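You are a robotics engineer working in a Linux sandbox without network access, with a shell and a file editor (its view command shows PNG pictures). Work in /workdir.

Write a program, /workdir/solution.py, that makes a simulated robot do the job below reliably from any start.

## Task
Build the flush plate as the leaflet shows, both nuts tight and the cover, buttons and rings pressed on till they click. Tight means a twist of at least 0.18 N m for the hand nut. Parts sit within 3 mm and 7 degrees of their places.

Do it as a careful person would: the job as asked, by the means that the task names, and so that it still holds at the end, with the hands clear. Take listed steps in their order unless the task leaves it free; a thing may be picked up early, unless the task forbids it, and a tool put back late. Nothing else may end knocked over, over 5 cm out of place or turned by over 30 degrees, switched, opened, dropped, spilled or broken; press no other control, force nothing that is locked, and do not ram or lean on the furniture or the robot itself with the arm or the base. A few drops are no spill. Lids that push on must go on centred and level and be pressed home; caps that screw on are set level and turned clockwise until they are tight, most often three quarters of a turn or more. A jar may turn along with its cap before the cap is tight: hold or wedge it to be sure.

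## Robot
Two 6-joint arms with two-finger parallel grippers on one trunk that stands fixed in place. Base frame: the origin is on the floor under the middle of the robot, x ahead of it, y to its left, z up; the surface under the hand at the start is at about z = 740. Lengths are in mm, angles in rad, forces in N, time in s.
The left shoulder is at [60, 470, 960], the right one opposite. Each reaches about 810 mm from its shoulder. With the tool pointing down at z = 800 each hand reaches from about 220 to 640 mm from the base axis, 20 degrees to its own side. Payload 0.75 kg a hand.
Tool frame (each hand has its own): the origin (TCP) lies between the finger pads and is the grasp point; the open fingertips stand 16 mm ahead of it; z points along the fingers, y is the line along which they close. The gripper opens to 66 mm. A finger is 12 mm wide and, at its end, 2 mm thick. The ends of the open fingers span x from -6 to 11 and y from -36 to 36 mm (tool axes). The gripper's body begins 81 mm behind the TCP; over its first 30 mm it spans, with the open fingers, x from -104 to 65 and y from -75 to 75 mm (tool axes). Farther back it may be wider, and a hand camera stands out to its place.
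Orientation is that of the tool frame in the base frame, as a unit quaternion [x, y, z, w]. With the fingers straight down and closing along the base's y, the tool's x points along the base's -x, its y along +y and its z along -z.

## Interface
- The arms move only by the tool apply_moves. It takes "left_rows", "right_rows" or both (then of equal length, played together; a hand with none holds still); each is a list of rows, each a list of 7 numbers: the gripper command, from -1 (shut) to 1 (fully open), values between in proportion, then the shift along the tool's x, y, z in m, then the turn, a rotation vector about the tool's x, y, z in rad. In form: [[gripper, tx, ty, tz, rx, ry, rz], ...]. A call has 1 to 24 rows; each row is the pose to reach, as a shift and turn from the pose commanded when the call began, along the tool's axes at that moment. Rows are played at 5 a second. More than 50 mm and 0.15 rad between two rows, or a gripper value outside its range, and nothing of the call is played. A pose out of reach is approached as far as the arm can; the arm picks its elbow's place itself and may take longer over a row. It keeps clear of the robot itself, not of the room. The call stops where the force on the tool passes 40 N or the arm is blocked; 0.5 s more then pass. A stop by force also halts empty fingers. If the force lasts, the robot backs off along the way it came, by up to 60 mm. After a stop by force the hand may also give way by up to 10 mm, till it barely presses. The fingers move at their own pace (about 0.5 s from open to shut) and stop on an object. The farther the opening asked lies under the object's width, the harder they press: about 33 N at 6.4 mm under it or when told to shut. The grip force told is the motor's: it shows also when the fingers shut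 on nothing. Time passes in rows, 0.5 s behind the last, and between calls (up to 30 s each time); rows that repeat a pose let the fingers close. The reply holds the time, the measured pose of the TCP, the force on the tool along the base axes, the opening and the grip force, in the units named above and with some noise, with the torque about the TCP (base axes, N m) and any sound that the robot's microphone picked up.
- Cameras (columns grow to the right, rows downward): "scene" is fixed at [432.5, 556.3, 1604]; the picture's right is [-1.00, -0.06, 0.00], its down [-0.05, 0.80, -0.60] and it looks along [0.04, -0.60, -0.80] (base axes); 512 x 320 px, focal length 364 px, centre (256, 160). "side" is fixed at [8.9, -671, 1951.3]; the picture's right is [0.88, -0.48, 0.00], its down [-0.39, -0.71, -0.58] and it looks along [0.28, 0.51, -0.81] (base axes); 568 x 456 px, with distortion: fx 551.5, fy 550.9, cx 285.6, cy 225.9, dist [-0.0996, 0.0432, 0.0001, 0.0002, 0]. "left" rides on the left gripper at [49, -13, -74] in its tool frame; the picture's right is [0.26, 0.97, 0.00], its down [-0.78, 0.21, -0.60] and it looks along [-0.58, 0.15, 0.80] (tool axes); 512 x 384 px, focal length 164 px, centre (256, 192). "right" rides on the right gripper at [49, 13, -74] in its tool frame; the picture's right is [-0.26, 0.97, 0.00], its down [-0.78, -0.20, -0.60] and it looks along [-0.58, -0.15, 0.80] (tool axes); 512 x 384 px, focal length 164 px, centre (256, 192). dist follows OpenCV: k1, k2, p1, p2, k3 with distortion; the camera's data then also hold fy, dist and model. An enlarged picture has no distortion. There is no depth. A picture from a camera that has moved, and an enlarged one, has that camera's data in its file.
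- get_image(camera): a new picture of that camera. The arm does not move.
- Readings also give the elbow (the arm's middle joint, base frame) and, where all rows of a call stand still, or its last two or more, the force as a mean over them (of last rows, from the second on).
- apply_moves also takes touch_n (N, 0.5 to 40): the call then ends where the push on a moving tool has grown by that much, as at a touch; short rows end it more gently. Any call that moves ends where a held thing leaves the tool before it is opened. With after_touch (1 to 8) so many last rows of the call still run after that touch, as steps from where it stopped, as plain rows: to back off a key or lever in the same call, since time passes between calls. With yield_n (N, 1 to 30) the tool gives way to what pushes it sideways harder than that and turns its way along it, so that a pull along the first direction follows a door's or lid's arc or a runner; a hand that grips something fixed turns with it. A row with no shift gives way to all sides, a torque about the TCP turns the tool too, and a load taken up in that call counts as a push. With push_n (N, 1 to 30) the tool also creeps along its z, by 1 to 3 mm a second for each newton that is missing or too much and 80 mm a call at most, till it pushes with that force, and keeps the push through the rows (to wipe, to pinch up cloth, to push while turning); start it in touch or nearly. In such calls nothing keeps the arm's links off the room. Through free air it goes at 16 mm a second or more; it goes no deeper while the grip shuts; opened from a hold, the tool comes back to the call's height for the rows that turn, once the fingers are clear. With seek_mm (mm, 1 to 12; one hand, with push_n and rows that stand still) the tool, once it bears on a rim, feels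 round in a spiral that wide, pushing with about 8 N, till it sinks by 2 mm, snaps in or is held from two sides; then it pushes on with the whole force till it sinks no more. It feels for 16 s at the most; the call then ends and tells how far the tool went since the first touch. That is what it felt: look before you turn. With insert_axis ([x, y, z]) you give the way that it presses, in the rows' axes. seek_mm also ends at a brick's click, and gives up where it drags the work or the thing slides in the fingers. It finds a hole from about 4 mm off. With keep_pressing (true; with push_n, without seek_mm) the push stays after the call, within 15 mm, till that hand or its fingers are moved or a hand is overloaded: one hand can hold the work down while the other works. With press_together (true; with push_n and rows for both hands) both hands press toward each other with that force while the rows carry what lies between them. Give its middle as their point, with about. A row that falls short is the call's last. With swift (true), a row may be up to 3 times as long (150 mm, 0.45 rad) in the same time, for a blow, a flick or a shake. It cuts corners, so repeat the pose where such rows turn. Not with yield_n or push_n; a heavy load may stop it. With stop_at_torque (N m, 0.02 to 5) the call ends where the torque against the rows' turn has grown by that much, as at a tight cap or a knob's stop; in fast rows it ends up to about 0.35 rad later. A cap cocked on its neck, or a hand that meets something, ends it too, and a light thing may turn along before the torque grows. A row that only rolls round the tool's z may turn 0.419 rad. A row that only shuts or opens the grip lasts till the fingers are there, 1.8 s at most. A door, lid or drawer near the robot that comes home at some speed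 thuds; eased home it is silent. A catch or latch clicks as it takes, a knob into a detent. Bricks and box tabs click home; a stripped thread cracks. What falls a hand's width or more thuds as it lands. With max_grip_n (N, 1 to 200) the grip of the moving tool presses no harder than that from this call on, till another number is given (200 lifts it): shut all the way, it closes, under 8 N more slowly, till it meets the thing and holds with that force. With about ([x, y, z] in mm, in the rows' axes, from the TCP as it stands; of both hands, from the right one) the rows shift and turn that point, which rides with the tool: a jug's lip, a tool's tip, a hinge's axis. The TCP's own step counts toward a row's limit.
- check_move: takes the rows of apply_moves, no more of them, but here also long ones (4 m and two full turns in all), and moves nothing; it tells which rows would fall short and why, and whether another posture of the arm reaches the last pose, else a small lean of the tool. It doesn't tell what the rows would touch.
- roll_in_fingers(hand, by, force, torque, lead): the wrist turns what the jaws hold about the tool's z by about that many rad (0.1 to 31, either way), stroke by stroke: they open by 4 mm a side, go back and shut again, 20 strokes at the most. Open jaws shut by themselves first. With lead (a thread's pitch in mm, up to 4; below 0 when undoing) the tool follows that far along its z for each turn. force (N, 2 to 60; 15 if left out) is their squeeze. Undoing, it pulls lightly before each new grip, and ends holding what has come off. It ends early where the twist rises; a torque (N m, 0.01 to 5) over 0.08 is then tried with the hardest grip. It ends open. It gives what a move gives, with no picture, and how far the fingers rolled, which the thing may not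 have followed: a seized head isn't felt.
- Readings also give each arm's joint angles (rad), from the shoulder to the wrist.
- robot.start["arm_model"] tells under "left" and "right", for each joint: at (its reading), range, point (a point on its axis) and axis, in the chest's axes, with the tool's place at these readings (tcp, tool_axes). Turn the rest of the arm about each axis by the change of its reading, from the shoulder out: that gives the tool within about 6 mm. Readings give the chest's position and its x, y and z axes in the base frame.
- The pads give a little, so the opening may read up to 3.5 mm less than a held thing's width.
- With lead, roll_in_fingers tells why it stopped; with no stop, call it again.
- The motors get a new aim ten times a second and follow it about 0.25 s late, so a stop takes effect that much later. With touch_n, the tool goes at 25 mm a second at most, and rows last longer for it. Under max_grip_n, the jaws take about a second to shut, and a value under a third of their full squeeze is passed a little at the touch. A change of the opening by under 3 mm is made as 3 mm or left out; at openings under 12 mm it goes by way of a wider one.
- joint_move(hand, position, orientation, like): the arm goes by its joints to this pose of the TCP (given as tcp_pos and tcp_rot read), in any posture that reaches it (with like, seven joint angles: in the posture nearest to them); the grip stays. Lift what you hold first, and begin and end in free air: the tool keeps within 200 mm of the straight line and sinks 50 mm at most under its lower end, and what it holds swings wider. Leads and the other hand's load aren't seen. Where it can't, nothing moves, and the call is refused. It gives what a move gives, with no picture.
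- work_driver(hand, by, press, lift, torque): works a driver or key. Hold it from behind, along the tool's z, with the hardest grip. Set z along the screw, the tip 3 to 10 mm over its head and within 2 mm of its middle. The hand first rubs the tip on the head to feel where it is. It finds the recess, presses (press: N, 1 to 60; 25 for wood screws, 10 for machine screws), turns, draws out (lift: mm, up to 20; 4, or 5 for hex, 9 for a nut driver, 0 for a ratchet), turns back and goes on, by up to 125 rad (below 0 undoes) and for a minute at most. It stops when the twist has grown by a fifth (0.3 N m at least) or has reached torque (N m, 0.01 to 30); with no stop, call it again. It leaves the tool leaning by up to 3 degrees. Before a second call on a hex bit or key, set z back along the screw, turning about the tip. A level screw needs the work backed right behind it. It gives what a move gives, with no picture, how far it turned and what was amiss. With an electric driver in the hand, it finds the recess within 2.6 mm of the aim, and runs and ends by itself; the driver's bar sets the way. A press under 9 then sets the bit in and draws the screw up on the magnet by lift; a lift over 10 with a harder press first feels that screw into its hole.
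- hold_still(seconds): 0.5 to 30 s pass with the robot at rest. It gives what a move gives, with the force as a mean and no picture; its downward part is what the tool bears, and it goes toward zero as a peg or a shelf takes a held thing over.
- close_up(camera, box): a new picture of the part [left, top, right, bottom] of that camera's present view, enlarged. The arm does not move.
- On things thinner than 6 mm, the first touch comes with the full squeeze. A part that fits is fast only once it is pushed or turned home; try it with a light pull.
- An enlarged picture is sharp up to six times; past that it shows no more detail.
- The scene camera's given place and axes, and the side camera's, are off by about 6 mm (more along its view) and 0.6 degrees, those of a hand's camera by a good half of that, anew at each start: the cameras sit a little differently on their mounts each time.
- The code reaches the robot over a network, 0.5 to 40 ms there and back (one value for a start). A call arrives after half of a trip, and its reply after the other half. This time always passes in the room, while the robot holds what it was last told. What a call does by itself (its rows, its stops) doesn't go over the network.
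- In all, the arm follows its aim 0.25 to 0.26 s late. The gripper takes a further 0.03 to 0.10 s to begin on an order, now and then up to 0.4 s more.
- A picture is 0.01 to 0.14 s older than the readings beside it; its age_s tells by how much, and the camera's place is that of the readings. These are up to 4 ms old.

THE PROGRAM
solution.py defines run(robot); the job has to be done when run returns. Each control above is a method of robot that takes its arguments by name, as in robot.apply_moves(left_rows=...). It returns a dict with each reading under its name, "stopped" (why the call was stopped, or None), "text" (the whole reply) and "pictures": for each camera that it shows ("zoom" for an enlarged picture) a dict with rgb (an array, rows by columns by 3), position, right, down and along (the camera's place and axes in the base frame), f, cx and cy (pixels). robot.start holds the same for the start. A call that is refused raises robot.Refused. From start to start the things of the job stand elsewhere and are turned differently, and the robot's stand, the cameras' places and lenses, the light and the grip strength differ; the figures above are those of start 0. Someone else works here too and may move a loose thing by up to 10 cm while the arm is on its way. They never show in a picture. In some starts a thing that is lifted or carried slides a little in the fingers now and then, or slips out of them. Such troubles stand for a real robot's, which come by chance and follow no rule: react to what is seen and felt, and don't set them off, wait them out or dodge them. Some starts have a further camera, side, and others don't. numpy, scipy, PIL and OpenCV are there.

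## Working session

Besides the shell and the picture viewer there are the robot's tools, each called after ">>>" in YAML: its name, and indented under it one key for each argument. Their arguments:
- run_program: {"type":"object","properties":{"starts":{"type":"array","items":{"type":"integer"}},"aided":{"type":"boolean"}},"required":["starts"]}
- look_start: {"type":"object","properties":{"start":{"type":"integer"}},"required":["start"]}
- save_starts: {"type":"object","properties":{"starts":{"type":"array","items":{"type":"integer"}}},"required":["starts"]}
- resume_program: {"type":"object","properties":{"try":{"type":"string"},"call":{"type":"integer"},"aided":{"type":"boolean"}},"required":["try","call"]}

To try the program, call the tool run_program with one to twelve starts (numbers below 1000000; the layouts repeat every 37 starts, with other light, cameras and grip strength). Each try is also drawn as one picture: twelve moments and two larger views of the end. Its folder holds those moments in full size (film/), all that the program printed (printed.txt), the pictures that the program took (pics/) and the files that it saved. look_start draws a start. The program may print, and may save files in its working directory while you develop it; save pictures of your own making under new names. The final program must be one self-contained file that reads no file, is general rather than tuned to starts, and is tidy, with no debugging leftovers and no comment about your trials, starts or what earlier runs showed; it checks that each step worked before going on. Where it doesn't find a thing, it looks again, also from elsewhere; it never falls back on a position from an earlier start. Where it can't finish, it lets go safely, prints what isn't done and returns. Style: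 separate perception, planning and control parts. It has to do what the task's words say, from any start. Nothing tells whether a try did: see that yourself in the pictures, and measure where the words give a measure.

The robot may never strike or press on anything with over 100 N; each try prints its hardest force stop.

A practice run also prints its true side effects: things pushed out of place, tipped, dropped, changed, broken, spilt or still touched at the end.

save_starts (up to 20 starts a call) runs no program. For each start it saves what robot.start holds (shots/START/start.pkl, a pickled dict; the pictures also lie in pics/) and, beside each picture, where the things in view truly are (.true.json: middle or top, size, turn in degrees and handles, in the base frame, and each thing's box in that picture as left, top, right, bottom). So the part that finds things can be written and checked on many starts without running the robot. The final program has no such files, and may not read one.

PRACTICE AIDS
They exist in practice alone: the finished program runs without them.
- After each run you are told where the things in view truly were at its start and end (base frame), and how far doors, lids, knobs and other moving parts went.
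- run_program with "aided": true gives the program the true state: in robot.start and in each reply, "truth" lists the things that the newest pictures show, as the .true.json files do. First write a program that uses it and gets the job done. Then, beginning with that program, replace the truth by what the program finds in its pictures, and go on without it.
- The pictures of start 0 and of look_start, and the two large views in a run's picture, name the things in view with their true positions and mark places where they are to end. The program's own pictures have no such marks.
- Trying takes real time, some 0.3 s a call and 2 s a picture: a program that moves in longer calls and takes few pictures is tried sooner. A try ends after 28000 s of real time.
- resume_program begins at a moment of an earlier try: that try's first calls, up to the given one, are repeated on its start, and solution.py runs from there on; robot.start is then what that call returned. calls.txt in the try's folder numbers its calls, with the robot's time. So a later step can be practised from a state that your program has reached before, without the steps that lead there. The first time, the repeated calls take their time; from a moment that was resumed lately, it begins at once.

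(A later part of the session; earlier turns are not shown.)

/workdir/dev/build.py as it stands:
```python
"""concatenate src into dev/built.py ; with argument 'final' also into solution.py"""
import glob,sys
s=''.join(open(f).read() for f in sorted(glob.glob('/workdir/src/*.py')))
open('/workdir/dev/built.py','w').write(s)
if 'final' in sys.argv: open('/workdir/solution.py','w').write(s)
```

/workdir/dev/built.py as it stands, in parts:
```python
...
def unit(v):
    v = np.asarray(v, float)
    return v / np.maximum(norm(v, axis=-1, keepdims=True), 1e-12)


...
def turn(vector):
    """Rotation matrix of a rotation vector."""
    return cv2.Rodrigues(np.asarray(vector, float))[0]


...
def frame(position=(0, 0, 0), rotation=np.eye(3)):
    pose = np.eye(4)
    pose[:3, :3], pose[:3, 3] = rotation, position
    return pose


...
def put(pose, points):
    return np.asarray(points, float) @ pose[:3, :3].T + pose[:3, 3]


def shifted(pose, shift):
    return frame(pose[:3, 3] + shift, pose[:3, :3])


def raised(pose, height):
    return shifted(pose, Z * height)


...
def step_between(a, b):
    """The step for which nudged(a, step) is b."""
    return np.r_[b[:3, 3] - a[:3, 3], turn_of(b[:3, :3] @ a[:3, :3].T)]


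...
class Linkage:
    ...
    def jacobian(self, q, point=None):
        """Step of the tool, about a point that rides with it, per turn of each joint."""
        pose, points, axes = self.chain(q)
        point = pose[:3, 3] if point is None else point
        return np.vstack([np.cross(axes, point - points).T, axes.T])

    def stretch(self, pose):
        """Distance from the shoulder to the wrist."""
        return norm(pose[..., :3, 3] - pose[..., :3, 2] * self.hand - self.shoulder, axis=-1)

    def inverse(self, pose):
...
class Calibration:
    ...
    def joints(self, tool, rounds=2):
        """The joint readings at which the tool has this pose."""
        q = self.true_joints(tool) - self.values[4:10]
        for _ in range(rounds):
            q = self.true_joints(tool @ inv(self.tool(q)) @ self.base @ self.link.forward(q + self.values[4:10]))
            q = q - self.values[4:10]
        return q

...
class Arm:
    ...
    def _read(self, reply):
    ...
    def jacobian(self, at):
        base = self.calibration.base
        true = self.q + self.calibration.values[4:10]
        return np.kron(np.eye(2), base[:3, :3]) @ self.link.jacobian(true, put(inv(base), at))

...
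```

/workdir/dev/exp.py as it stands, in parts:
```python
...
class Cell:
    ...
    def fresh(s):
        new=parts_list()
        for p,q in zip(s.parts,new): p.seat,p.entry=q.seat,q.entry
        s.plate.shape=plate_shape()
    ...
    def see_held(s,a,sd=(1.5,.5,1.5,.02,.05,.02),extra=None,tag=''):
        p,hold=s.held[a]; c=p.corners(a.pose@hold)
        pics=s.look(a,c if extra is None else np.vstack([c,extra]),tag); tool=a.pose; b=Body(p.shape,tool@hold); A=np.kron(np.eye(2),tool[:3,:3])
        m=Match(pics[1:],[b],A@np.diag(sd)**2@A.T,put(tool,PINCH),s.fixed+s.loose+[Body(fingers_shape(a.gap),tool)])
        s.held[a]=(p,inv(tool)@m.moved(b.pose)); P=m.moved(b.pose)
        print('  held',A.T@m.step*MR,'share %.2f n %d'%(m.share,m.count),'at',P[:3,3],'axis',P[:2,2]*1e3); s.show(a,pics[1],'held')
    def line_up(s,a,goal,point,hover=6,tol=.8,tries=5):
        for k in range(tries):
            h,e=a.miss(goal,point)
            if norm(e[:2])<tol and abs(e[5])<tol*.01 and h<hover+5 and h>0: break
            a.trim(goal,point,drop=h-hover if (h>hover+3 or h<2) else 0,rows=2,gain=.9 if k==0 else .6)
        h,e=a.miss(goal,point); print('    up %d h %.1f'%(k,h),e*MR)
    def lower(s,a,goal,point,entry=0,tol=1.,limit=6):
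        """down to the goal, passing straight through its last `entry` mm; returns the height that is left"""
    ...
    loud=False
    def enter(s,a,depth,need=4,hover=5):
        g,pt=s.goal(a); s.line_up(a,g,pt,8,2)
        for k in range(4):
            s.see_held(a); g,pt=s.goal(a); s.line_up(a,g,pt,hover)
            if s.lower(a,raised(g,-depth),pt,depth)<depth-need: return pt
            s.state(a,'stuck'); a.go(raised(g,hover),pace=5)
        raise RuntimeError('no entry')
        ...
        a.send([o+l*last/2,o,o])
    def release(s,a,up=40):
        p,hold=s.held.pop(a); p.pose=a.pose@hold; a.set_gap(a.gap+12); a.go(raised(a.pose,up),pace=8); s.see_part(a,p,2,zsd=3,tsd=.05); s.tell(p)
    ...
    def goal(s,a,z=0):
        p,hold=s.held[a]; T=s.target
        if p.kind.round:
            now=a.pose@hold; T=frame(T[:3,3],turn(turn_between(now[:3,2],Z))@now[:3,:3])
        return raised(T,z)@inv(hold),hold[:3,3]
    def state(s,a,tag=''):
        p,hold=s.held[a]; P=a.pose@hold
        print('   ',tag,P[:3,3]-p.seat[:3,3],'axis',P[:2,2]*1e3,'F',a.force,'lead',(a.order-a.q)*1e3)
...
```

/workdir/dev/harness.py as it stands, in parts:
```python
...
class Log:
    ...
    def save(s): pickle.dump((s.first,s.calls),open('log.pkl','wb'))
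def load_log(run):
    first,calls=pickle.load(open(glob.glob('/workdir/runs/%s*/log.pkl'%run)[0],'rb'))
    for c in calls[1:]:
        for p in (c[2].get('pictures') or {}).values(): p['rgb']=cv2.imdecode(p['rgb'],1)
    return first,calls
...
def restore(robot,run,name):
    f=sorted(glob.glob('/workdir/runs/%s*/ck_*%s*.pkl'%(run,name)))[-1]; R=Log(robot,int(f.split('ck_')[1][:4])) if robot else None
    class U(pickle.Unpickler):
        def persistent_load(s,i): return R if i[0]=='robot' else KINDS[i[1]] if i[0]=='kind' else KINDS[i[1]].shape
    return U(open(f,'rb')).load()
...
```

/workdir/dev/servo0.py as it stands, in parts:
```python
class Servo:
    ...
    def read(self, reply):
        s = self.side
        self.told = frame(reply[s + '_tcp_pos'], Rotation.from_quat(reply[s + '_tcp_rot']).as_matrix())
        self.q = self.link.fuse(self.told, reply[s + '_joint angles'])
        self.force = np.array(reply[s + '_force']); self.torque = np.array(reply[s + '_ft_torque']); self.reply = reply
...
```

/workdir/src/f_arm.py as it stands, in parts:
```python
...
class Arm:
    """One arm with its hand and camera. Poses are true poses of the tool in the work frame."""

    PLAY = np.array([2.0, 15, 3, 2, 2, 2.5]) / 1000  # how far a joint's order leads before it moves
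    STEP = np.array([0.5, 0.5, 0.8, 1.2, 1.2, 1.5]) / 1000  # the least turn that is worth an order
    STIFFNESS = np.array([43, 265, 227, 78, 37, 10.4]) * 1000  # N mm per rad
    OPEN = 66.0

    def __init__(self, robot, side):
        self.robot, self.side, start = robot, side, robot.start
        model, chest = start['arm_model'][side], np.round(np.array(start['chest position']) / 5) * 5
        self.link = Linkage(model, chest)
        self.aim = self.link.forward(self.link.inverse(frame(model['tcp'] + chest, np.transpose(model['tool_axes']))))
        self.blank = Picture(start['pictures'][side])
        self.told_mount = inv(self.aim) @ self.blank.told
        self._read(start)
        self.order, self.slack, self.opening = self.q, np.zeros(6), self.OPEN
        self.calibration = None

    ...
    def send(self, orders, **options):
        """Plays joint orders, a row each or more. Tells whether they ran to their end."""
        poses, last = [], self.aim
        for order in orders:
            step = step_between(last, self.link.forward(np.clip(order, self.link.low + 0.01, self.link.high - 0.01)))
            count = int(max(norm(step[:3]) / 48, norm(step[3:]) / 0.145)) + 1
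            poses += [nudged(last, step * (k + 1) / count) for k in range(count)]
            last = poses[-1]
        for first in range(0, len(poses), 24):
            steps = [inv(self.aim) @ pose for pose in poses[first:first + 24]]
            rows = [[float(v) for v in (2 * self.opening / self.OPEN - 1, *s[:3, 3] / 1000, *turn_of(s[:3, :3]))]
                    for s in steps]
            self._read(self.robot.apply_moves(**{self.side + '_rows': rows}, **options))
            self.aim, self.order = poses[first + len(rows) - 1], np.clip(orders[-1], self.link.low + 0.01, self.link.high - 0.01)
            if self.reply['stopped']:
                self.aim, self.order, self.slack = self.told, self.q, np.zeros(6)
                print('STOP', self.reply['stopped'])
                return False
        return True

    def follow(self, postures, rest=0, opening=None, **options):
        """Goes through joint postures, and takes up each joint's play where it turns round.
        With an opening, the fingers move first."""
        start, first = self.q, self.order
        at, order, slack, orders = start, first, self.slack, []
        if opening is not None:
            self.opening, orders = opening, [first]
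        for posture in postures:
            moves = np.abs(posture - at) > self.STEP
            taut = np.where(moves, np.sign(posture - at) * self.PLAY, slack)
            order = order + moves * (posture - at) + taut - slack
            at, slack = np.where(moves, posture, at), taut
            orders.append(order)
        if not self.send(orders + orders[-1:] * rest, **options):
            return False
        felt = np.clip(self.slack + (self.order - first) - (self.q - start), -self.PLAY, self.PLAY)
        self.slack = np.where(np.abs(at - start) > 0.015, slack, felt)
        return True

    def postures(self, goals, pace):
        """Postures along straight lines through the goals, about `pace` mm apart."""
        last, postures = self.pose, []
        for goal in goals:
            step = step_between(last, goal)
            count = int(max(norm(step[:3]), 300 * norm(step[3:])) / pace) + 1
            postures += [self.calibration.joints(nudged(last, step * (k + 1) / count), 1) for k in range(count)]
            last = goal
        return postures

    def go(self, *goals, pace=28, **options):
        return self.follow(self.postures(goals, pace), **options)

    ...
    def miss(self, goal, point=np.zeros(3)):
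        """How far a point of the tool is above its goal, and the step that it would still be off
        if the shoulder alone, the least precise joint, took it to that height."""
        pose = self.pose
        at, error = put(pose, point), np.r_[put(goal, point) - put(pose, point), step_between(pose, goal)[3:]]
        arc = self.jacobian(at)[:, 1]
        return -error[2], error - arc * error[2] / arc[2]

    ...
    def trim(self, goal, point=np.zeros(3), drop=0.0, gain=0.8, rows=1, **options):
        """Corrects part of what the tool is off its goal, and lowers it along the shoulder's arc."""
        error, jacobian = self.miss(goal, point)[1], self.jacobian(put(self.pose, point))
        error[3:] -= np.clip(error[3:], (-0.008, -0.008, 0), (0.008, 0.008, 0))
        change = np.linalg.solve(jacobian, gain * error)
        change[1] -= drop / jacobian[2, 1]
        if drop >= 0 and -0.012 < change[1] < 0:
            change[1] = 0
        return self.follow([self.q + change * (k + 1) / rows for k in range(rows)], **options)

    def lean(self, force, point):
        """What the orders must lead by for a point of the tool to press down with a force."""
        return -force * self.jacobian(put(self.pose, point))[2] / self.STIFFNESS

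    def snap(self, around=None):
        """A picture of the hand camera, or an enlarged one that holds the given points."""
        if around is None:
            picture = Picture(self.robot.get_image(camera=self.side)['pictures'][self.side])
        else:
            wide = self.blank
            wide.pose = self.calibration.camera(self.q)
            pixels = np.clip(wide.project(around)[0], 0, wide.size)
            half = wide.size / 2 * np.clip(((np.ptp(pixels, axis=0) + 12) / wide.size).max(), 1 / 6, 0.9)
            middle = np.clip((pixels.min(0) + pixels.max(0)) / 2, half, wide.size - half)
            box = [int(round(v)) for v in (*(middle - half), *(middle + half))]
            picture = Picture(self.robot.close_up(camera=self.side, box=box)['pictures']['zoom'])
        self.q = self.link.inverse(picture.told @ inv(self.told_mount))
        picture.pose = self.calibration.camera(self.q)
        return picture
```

```bash
cd /workdir/dev; cat > t10.py <<'EOF'
from exp import *
data=[]
for run,src,ck in (('015',None,None),('016','015','surveyed'),('017','015','surveyed'),('018','016','brace'),('020','019','nuton'),('022','020','snug')):
    first,L=load_log(run)
    arms=[Arm(type('R',(),{'start':L[0][2]}),s) for s in('left','right')] if src is None else restore(None,src,ck).arms
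    for a in arms:
        aim=a.aim; q=a.q
        for n,(name,kw,r,tag) in enumerate(L[1:],first+1):
            rows=kw.get(a.side+'_rows')
            if not rows: continue
            O=np.array([a.link.inverse(aim)]+[a.link.inverse(aim@frame(np.array(w[1:4])*1000,turn(w[4:]))) for w in rows])
            aim=aim@frame(np.array(rows[-1][1:4])*1000,turn(rows[-1][4:])); a._read(r)
            if r['stopped']: aim=a.told; continue
            # direction: last change of the order of more than 8 mrad (shoulder 30)
            d=np.zeros(6)
            for j in range(6):
                for k in range(len(O)-2,-1,-1):
                    if abs(O[-1,j]-O[k,j])>(.032 if j==1 else .012): d[j]=np.sign(O[-1,j]-O[k,j]); break
            if len(rows)>=3 and -8<a.force[2]<4.5 and d[1]: data.append((a.link.jacobian(a.q),d,step_between(a.told,aim),a.link.stretch(a.told),a.side,run,n,(O[-1]-a.q)))
print(len(data))
A=np.vstack([np.c_[J[:3]*d,J[:3]][:,[0,1,2,3,4,6,7,8]] for J,d,e,*_ in data]); b=np.concatenate([x[2][:3] for x in data])
w=np.ones(len(b))
for _ in range(5):
    x=np.linalg.lstsq(A*w[:,None],b*w,rcond=None)[0]; r=b-A@x; w=1/np.sqrt(1+(r/2)**2)
print('play',x[:5]*1e3,'bias',x[5:]*1e3)
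R=[]
for (J,d,e,s,*_),rr in zip(data,r.reshape(-1,3)):
    arc=unit(J[:3,1]); t=unit(J[:3,0]); R.append([rr@arc,rr@t,rr@np.cross(arc,t),s])
R=np.array(R)
for lo,hi in((0,480),(480,550),(550,600)):
    m=(R[:,3]>lo)&(R[:,3]<=hi); print(lo,hi,m.sum(),'arc,tang,rad mean',R[m,:3].mean(0),'sd',R[m,:3].std(0))
for s in('left','right'):
    E=np.array([x[7] for x in data if x[4]==s]); D=np.array([x[1] for x in data if x[4]==s]); print(s,[ (round(np.median(E[D[:,j]>0,j])*1e3),round(np.median(E[D[:,j]<0,j])*1e3)) for j in range(6)])
EOF
python t10.py
```

```text
79
play [ 2.03 17.4   2.46  1.35 -0.99] bias [-0.08 -8.84 -0.07]
0 480 30 arc,tang,rad mean [1.81 0.12 0.07] sd [2.19 1.48 0.71]
480 550 14 arc,tang,rad mean [ 0.5   1.14 -0.29] sd [2.11 1.41 1.13]
550 600 35 arc,tang,rad mean [-0.68 -0.32  0.04] sd [1.72 1.33 0.68]
left [(1, -2), (8, -28), (7, -4), (8, 4), (0, -4), (4, -4)]
right [(3, 2), (8, -1), (1, 0), (-8, -4), (1, -1), (1, 6)]
```

```bash
cd /workdir; python - <<'EOF'
s=open('/workdir/src/f_arm.py').read()
s=s.replace('''    PLAY = np.array([2.0, 15, 3, 2, 2, 2.5]) / 1000  # how far a joint's order leads before it moves
''','''    SAG = np.array([0, 10, 0, 0, 0, 0]) / 1000  # how far a joint gives under the arm's weight
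    PLAY = np.array([2.0, 15.5, 2.8, 2, 1.5, 2.5]) / 1000  # how far a joint's order leads before it moves
''')
s=s.replace("self.aim, self.order, self.slack = self.told, self.q, np.zeros(6)\n                print","self.aim, self.order, self.slack = self.told, self.q, self.SAG\n                print")
s=s.replace("self.order, self.slack, self.opening = self.q, np.zeros(6), self.OPEN","self.order, self.slack, self.opening = self.q, self.SAG, self.OPEN")
a=s.index("    def follow("); b=s.index("    def postures(")
s=s[:a]+'''    def follow(self, postures, rest=0, opening=None, afresh=True, **options):
        """Goes through joint postures, and takes up each joint's play where it turns round.

        With an opening, the fingers move first. Unless it starts afresh, the orders keep what
        they lead the joints by."""
        start, orders = self.q, []
        if afresh:
            self.slack = np.clip(self.order - start + self.SAG, -self.PLAY, self.PLAY)
        if opening is not None:
            self.opening, orders = opening, [self.order]
        first = start - self.SAG + self.slack if afresh else self.order
        at, order, slack = start, first, self.slack
        for posture in postures:
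            moves = np.abs(posture - at) > self.STEP
            taut = np.where(moves, np.sign(posture - at) * self.PLAY, slack)
            order = order + moves * (posture - at) + taut - slack
            at, slack = np.where(moves, posture, at), taut
            orders.append(order)
        if not self.send(orders + orders[-1:] * rest, **options):
            return False
        felt = np.clip(self.slack + (self.order - first) - (self.q - start), -self.PLAY, self.PLAY)
        self.slack = np.where(np.abs(at - start) > 0.015, slack, felt)
        return True

'''+s[b:]
s=s.replace("return self.follow([self.q + change * (k + 1) / rows for k in range(rows)], **options)","return self.follow([self.q + change * (k + 1) / rows for k in range(rows)], afresh=False, **options)")
s=s.replace('''    def snap(self''','''    def bear(self, postures, force, point, **options):
        """Goes through postures while a point of the tool presses down."""
        self.slack = self.PLAY * (0, 1, 0, 0, 0, 0)
        lead = self.slack - self.SAG + self.lean(1, point) * np.reshape(force, (-1, 1))
        return self.send(list(np.array(postures) + lead), **options)

    def rub(self, goal, point, width, force=3.0):
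        """Slides a point of the tool in a spiral round its goal, under a light push."""
        jacobian = self.jacobian(put(goal, point))
        across = unit(jacobian[:3, 0])  # the waist is soft, so friction takes more of this way
        rows, offsets = 18, []
        for k in range(rows):
            radius = width * min(1, (k + 2) / (rows - 4))
            offsets.append(np.cross(across, Z) * radius * np.cos(k) + across * (radius + 2.5) * np.sin(k))
        middle = self.calibration.joints(goal)
        return self.bear([middle + np.linalg.solve(jacobian, np.r_[offset, 0, 0, 0])
                          for offset in [0 * Z, *offsets, 0 * Z, 0 * Z]], force, point)

    def snap(self''')
open('/workdir/src/f_arm.py','w').write(s)
s=open('/workdir/dev/exp.py').read()
a=s.index("    def enter(s"); b=s.index("    def release(s")
s=s[:a]+'''    def sink(s,a,goal,pt,depth):
        h=s.lower(a,goal,pt,depth,limit=5)
        for width in (1.5,2.2,3.):
            if h<1.5: break
            a.rub(raised(goal,h),pt,width); s.state(a,'rubbed')
            if a.miss(goal,pt)[0]<h-1: h=s.lower(a,goal,pt,depth,limit=6)
        return h
    def enter(s,a,depth,need=4,hover=5):
        g,pt=s.goal(a); s.line_up(a,g,pt,8,2)
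        for k in range(4):
            s.see_held(a); g,pt=s.goal(a); s.line_up(a,g,pt,hover)
            if s.sink(a,raised(g,-depth),pt,depth)<depth-need: return pt
            s.state(a,'stuck'); a.go(raised(g,hover),pace=5)
        raise RuntimeError('no entry')
    def press(s,a,forces,point):
        last=0
        for f in forces:
            ok=a.bear([a.q]*3,[(last+f)/2,f,f],point); last=f
            if a in s.held: s.state(a,'press %d'%f)
            else: print('    press',f,put(a.pose,point),a.force)
            if not ok: return
        a.bear([a.q]*3,[last/2,0,0],point)
'''+s[b:]
open('/workdir/dev/exp.py','w').write(s)
EOF
python dev/build.py; ls runs/023_start6/*.pkl; cat > solution.py <<'EOF'
import sys; sys.path.insert(0,'/workdir/dev')
from exp import *
def run(robot):
    C=restore(robot,'023','over'); C.fresh()
    try: main(C)
    finally: C.robot.save()
def main(C):
    p=C.P['blue push rod']; a=C.R
    for off in ((1.5,0),(0,1.5),(-1.5,0),(0,-1.5),(1.5,1.5),(-1.5,1.5),(1.5,-1.5),(-1.5,-1.5)):
        print(off); g0,pt=C.goal(a); g=shifted(g0,(*off,0)); C.line_up(a,g,pt,5)
        C.sink(a,raised(g,-9),pt,9)
        P=a.pose; a.go(raised(P,3),raised(P,15),pace=4); C.state(a,'out')
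EOF
```

```text
runs/023_start6/ck_0196_over.pkl
runs/023_start6/log.pkl
```

>>> resume_program:
  try: "023_start6"
  call: 196
  aided: true

```text
start 6: the program ran to its end; ended at 435 s after 69 calls; force stops 0; side effects: flush rod half is still touched; picture: runs/024_start6/film.png
truly, at the start (base frame, mm): cross brace middle [607.0, 255.0, 764.0], turned -90.0 degrees; red push rod middle [313.0, 49.0, 766.0], turned 58.0 degrees; return spring middle [385.0, 78.0, 756.0], turned -31.0 degrees; blue push rod middle [352.0, 35.0, 766.0], turned -9.0 degrees; return spring middle [366.0, 282.0, 756.0], turned -24.0 degrees; hand nut middle [517.0, 270.0, 757.0], turned -91.0 degrees; large flush button middle [344.0, -87.0, 761.0], turned -8.0 degrees; hand nut middle [476.0, 256.0, 757.0], turned 4.0 degrees; small flush button middle [320.0, -193.0, 761.0], turned -84.0 degrees; cover plate middle [496.0, -219.0, 767.0], turned -90.0 degrees; large trim ring middle [332.0, 143.0, 754.0], turned 99.0 degrees; small trim ring middle [326.0, -306.0, 754.0], turned 118.0 degrees; back plate middle [472.0, 15.0, 769.0], turned -90.0 degrees; flush plate board middle [502.0, 5.0, 749.0], turned -90.0 degrees; flush plate leaflet middle [634.0, -55.0, 897.0], turned -90.0 degrees; guest soap middle [385.0, -380.0, 751.0], turned -90.0 degrees
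truly, at the end (base frame, mm): cross brace middle [472.0, 13.0, 762.0], turned -90.0 degrees; red push rod middle [472.0, 56.0, 774.0], turned 75.0 degrees; return spring middle [385.0, 78.0, 756.0], turned -31.0 degrees; blue push rod middle [471.0, -28.0, 788.0], turned -24.0 degrees; return spring middle [366.0, 282.0, 756.0], turned -24.0 degrees; hand nut middle [517.0, 270.0, 757.0], turned -91.0 degrees; large flush button middle [344.0, -87.0, 761.0], turned -8.0 degrees; hand nut middle [430.0, 14.0, 775.0], turned -22.0 degrees; small flush button middle [320.0, -193.0, 761.0], turned -84.0 degrees; cover plate middle [496.0, -219.0, 767.0], turned -90.0 degrees; large trim ring middle [332.0, 143.0, 754.0], turned 99.0 degrees; small trim ring middle [326.0, -306.0, 754.0], turned 118.0 degrees; back plate middle [472.0, 14.0, 769.0], turned -90.0 degrees; flush plate board middle [502.0, 5.0, 749.0], turned -90.0 degrees; flush plate leaflet middle [634.0, -56.0, 897.0], turned -90.0 degrees; lip balm tin middle [468.0, -380.0, 750.0], turned -90.0 degrees
truly, parts that move: green guest tray left front ear turns from 90 (shut) to 0 (open) degrees: -0 at the start, -0 to -0 on the way, -0 at the end; green guest tray left inner wall turns from 90 (shut) to 0 (open) degrees: -0 at the start, -0 to -0 on the way, -0 at the end
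 0.91] F [-6.4 -7.7  5.3] lead [ 0.92  7.43 14.75 -4.92 -6.04  3.47]
    rubbed [-1.06 -1.3   2.25] axis [11.96 10.51] F [-2.6 -3.7 -0.5] lead [ 3.11 -3.58  7.89 -4.17  0.62  9.01]
    low 2 h 0.5 [  0.93   2.06   0.    15.27 -11.96   0.87] Fz 3.5
    out [-1.07 -0.85 14.73] axis [14.05 15.77] F [ 4.9  5.  -5.8] lead [  2.53 -28.39  -2.93  -1.83   2.79   1.76]
(-1.5, 0)
    up 3 h 0.1 [-0.22  0.37 -0.    6.41 -7.85 -0.13]
    low 3 h 0.5 [ -0.39   1.16   0.    11.37 -10.52   1.65] Fz 4.1
    out [-1.34 -1.39 14.56] axis [14.11 20.16] F [ 2.1  1.1 -6.8] lead [  0.51 -34.7   10.     2.9  -10.89  -4.66]
(0, -1.5)
    up 4 h 8.0 [-1.05  0.51  0.    1.21 -2.78  1.21]
    low 4 h -0.2 [  1.08  -0.5    0.     9.1  -11.59  -2.04] Fz 2.4
    out [-0.93 -1.27 14.63] axis [15.75 13.47] F [ 2.8  3.7 -6.1] lead [ -1.45 -32.1    6.87  -0.13  -7.5   -2.67]
(1.5, 1.5)
    up 1 h 7.9 [-0.15  0.5   0.    8.92 -8.3  -0.21]
    low 2 h 9.8 [-1.15 -1.18  0.    5.08 -4.55 -0.24] Fz 5.9
    rubbed [ 2.04  1.94 10.64] axis [1.95 3.37] F [-0.2 -0.7  6.2] lead [-0.1   6.04 16.87  0.8  -5.93  0.14]
    rubbed [ 2.03  1.99 10.64] axis [1.24 2.11] F [-3.8 -2.4  4.5] lead [ 0.15  7.09 14.53 -0.26 -3.21  2.92]
    rubbed [ 1.64  1.27 10.65] axis [4.13 6.07] F [-8.9 -8.   5. ] lead [ 0.43  6.22 17.13 -0.1  -9.8   4.55]
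    out [ 0.97  1.19 23.93] axis [9.13 7.92] F [ 3.2  3.2 -5.7] lead [  0.51 -29.98   0.7   -2.5   -2.2    1.4 ]
(-1.5, 1.5)
    up 3 h 0.2 [-0.36  0.47  0.    2.92 -4.06  1.34]
    low 1 h 8.2 [-0.9   1.58  0.   10.46 -7.73  4.18] Fz 6.7
    rubbed [-1.18 -1.32  3.07] axis [10.54 13.32] F [-0.8 -1.5  0.3] lead [  3.16  -4.13  17.98   1.4  -10.11  -0.33]
    low 1 h 0.6 [-0.21  2.5   0.   10.22 -7.82  1.53] Fz 1.4
    out [-0.93 -0.69 16.22] axis [ 9.35 10.1 ] F [ 4.8  4.6 -5.9] lead [  2.36 -28.88   2.5    1.17  -1.29  -1.36]
(1.5, -1.5)
    up 4 h 0.7 [ 0.15 -0.15  0.    2.7  -3.66 -0.95]
    low 1 h 9.3 [-0.27 -0.68  0.    0.22 -1.31  0.72] Fz 7.0
    rubbed [-1.21 -1.42  3.76] axis [8.94 8.43] F [-4.3 -3.1  0.8] lead [-3.03 -1.28  9.91 -1.12 -0.09  0.8 ]
    low 2 h 0.7 [  2.45  -0.07   0.    13.86 -13.65  -2.96] Fz 2.4
    out [-0.95 -1.88 14.74] axis [19.8 22.2] F [ 2.4  2.9 -6. ] lead [ -1.76 -36.03  12.77   0.09 -13.72   0.95]
(-1.5, -1.5)
    up 4 h 4.8 [ 1.28  0.58  0.    5.07 -8.15 -0.29]
    low 4 h 0.7 [-0.16 -0.11  0.   11.76 -8.64  0.8 ] Fz 3.5
    out [-1.29 -1.36 15.  ] axis [11.98 12.89] F [ 3.9  3.2 -6.2] lead [  0.62 -30.92   2.48  -0.98  -1.36  -3.6 ]
```

```bash
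cd /workdir; cut -c1-110 runs/024_start6/printed.txt | head -24
```

```text
(1.5, 0)
    up 1 h 4.7 [-0.63  0.06  0.    7.34 -8.07  1.32]
    low 1 h 9.6 [-1.24 -0.56  0.    6.32 -0.95 -6.24] Fz 6.6
    rubbed [-0.7  -0.99  4.42] axis [9.8  5.75] F [-4.1 -5.   0.6] lead [-0.41  2.35  4.03 -3.58  3.49  0.26]
    low 2 h -0.1 [  1.92   0.98   0.    18.46 -14.57  -3.59] Fz 2.6
    out [-0.09 -1.3  15.46] axis [17.44 25.72] F [ 3.2  4.2 -5.5] lead [ -2.09 -32.61  10.61   0.7  -12.     1
(0, 1.5)
    up 4 h 4.9 [ 1.07  0.44  0.    2.26 -7.75 -4.9 ]
    low 2 h 9.8 [-0.59 -1.68  0.   -1.32 -5.89  5.49] Fz 5.1
    rubbed [-0.21  2.05 10.82] axis [6.61 0.16] F [-7.3 -7.6  5.3] lead [ 0.5   7.45 14.75 -4.26 -5.95 -3.57]
    rubbed [-0.1   1.93 10.82] axis [5.82 0.91] F [-6.4 -7.7  5.3] lead [ 0.92  7.43 14.75 -4.92 -6.04  3.47]
    rubbed [-1.06 -1.3   2.25] axis [11.96 10.51] F [-2.6 -3.7 -0.5] lead [ 3.11 -3.58  7.89 -4.17  0.62  9.01
    low 2 h 0.5 [  0.93   2.06   0.    15.27 -11.96   0.87] Fz 3.5
    out [-1.07 -0.85 14.73] axis [14.05 15.77] F [ 4.9  5.  -5.8] lead [  2.53 -28.39  -2.93  -1.83   2.79   1
(-1.5, 0)
    up 3 h 0.1 [-0.22  0.37 -0.    6.41 -7.85 -0.13]
    low 3 h 0.5 [ -0.39   1.16   0.    11.37 -10.52   1.65] Fz 4.1
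    out [-1.34 -1.39 14.56] axis [14.11 20.16] F [ 2.1  1.1 -6.8] lead [  0.51 -34.7   10.     2.9  -10.89  -4
(0, -1.5)
    up 4 h 8.0 [-1.05  0.51  0.    1.21 -2.78  1.21]
    low 4 h -0.2 [  1.08  -0.5    0.     9.1  -11.59  -2.04] Fz 2.4
    out [-0.93 -1.27 14.63] axis [15.75 13.47] F [ 2.8  3.7 -6.1] lead [ -1.45 -32.1    6.87  -0.13  -7.5   -2
(1.5, 1.5)
    up 1 h 7.9 [-0.15  0.5   0.    8.92 -8.3  -0.21]
```

```bash
cd /workdir; ls; wc -l src/*.py dev/*.py
```

```text
dev
pics
runs
shots
solution.py
src
start0
    99 src/a_math.py
   328 src/b_model.py
    67 src/c_kin.py
   269 src/d_see.py
   143 src/e_plan.py
   161 src/f_arm.py
     5 dev/build.py
  1067 dev/built.py
    47 dev/devlib.py
   143 dev/exp.py
    39 dev/exp1.py
    63 dev/exp2.py
    20 dev/fing.py
    43 dev/fitp.py
    64 dev/geo.py
    54 dev/harness.py
    19 dev/load.py
    32 dev/replay.py
    58 dev/servo0.py
    14 dev/sheet.py
    22 dev/t1.py
    33 dev/t10.py
    22 dev/t2.py
     6 dev/t3.py
     9 dev/t4.py
    11 dev/t5.py
     6 dev/t6.py
    13 dev/t7.py
     7 dev/t8.py
    11 dev/t9.py
   243 dev/vis.py
  3118 total
```

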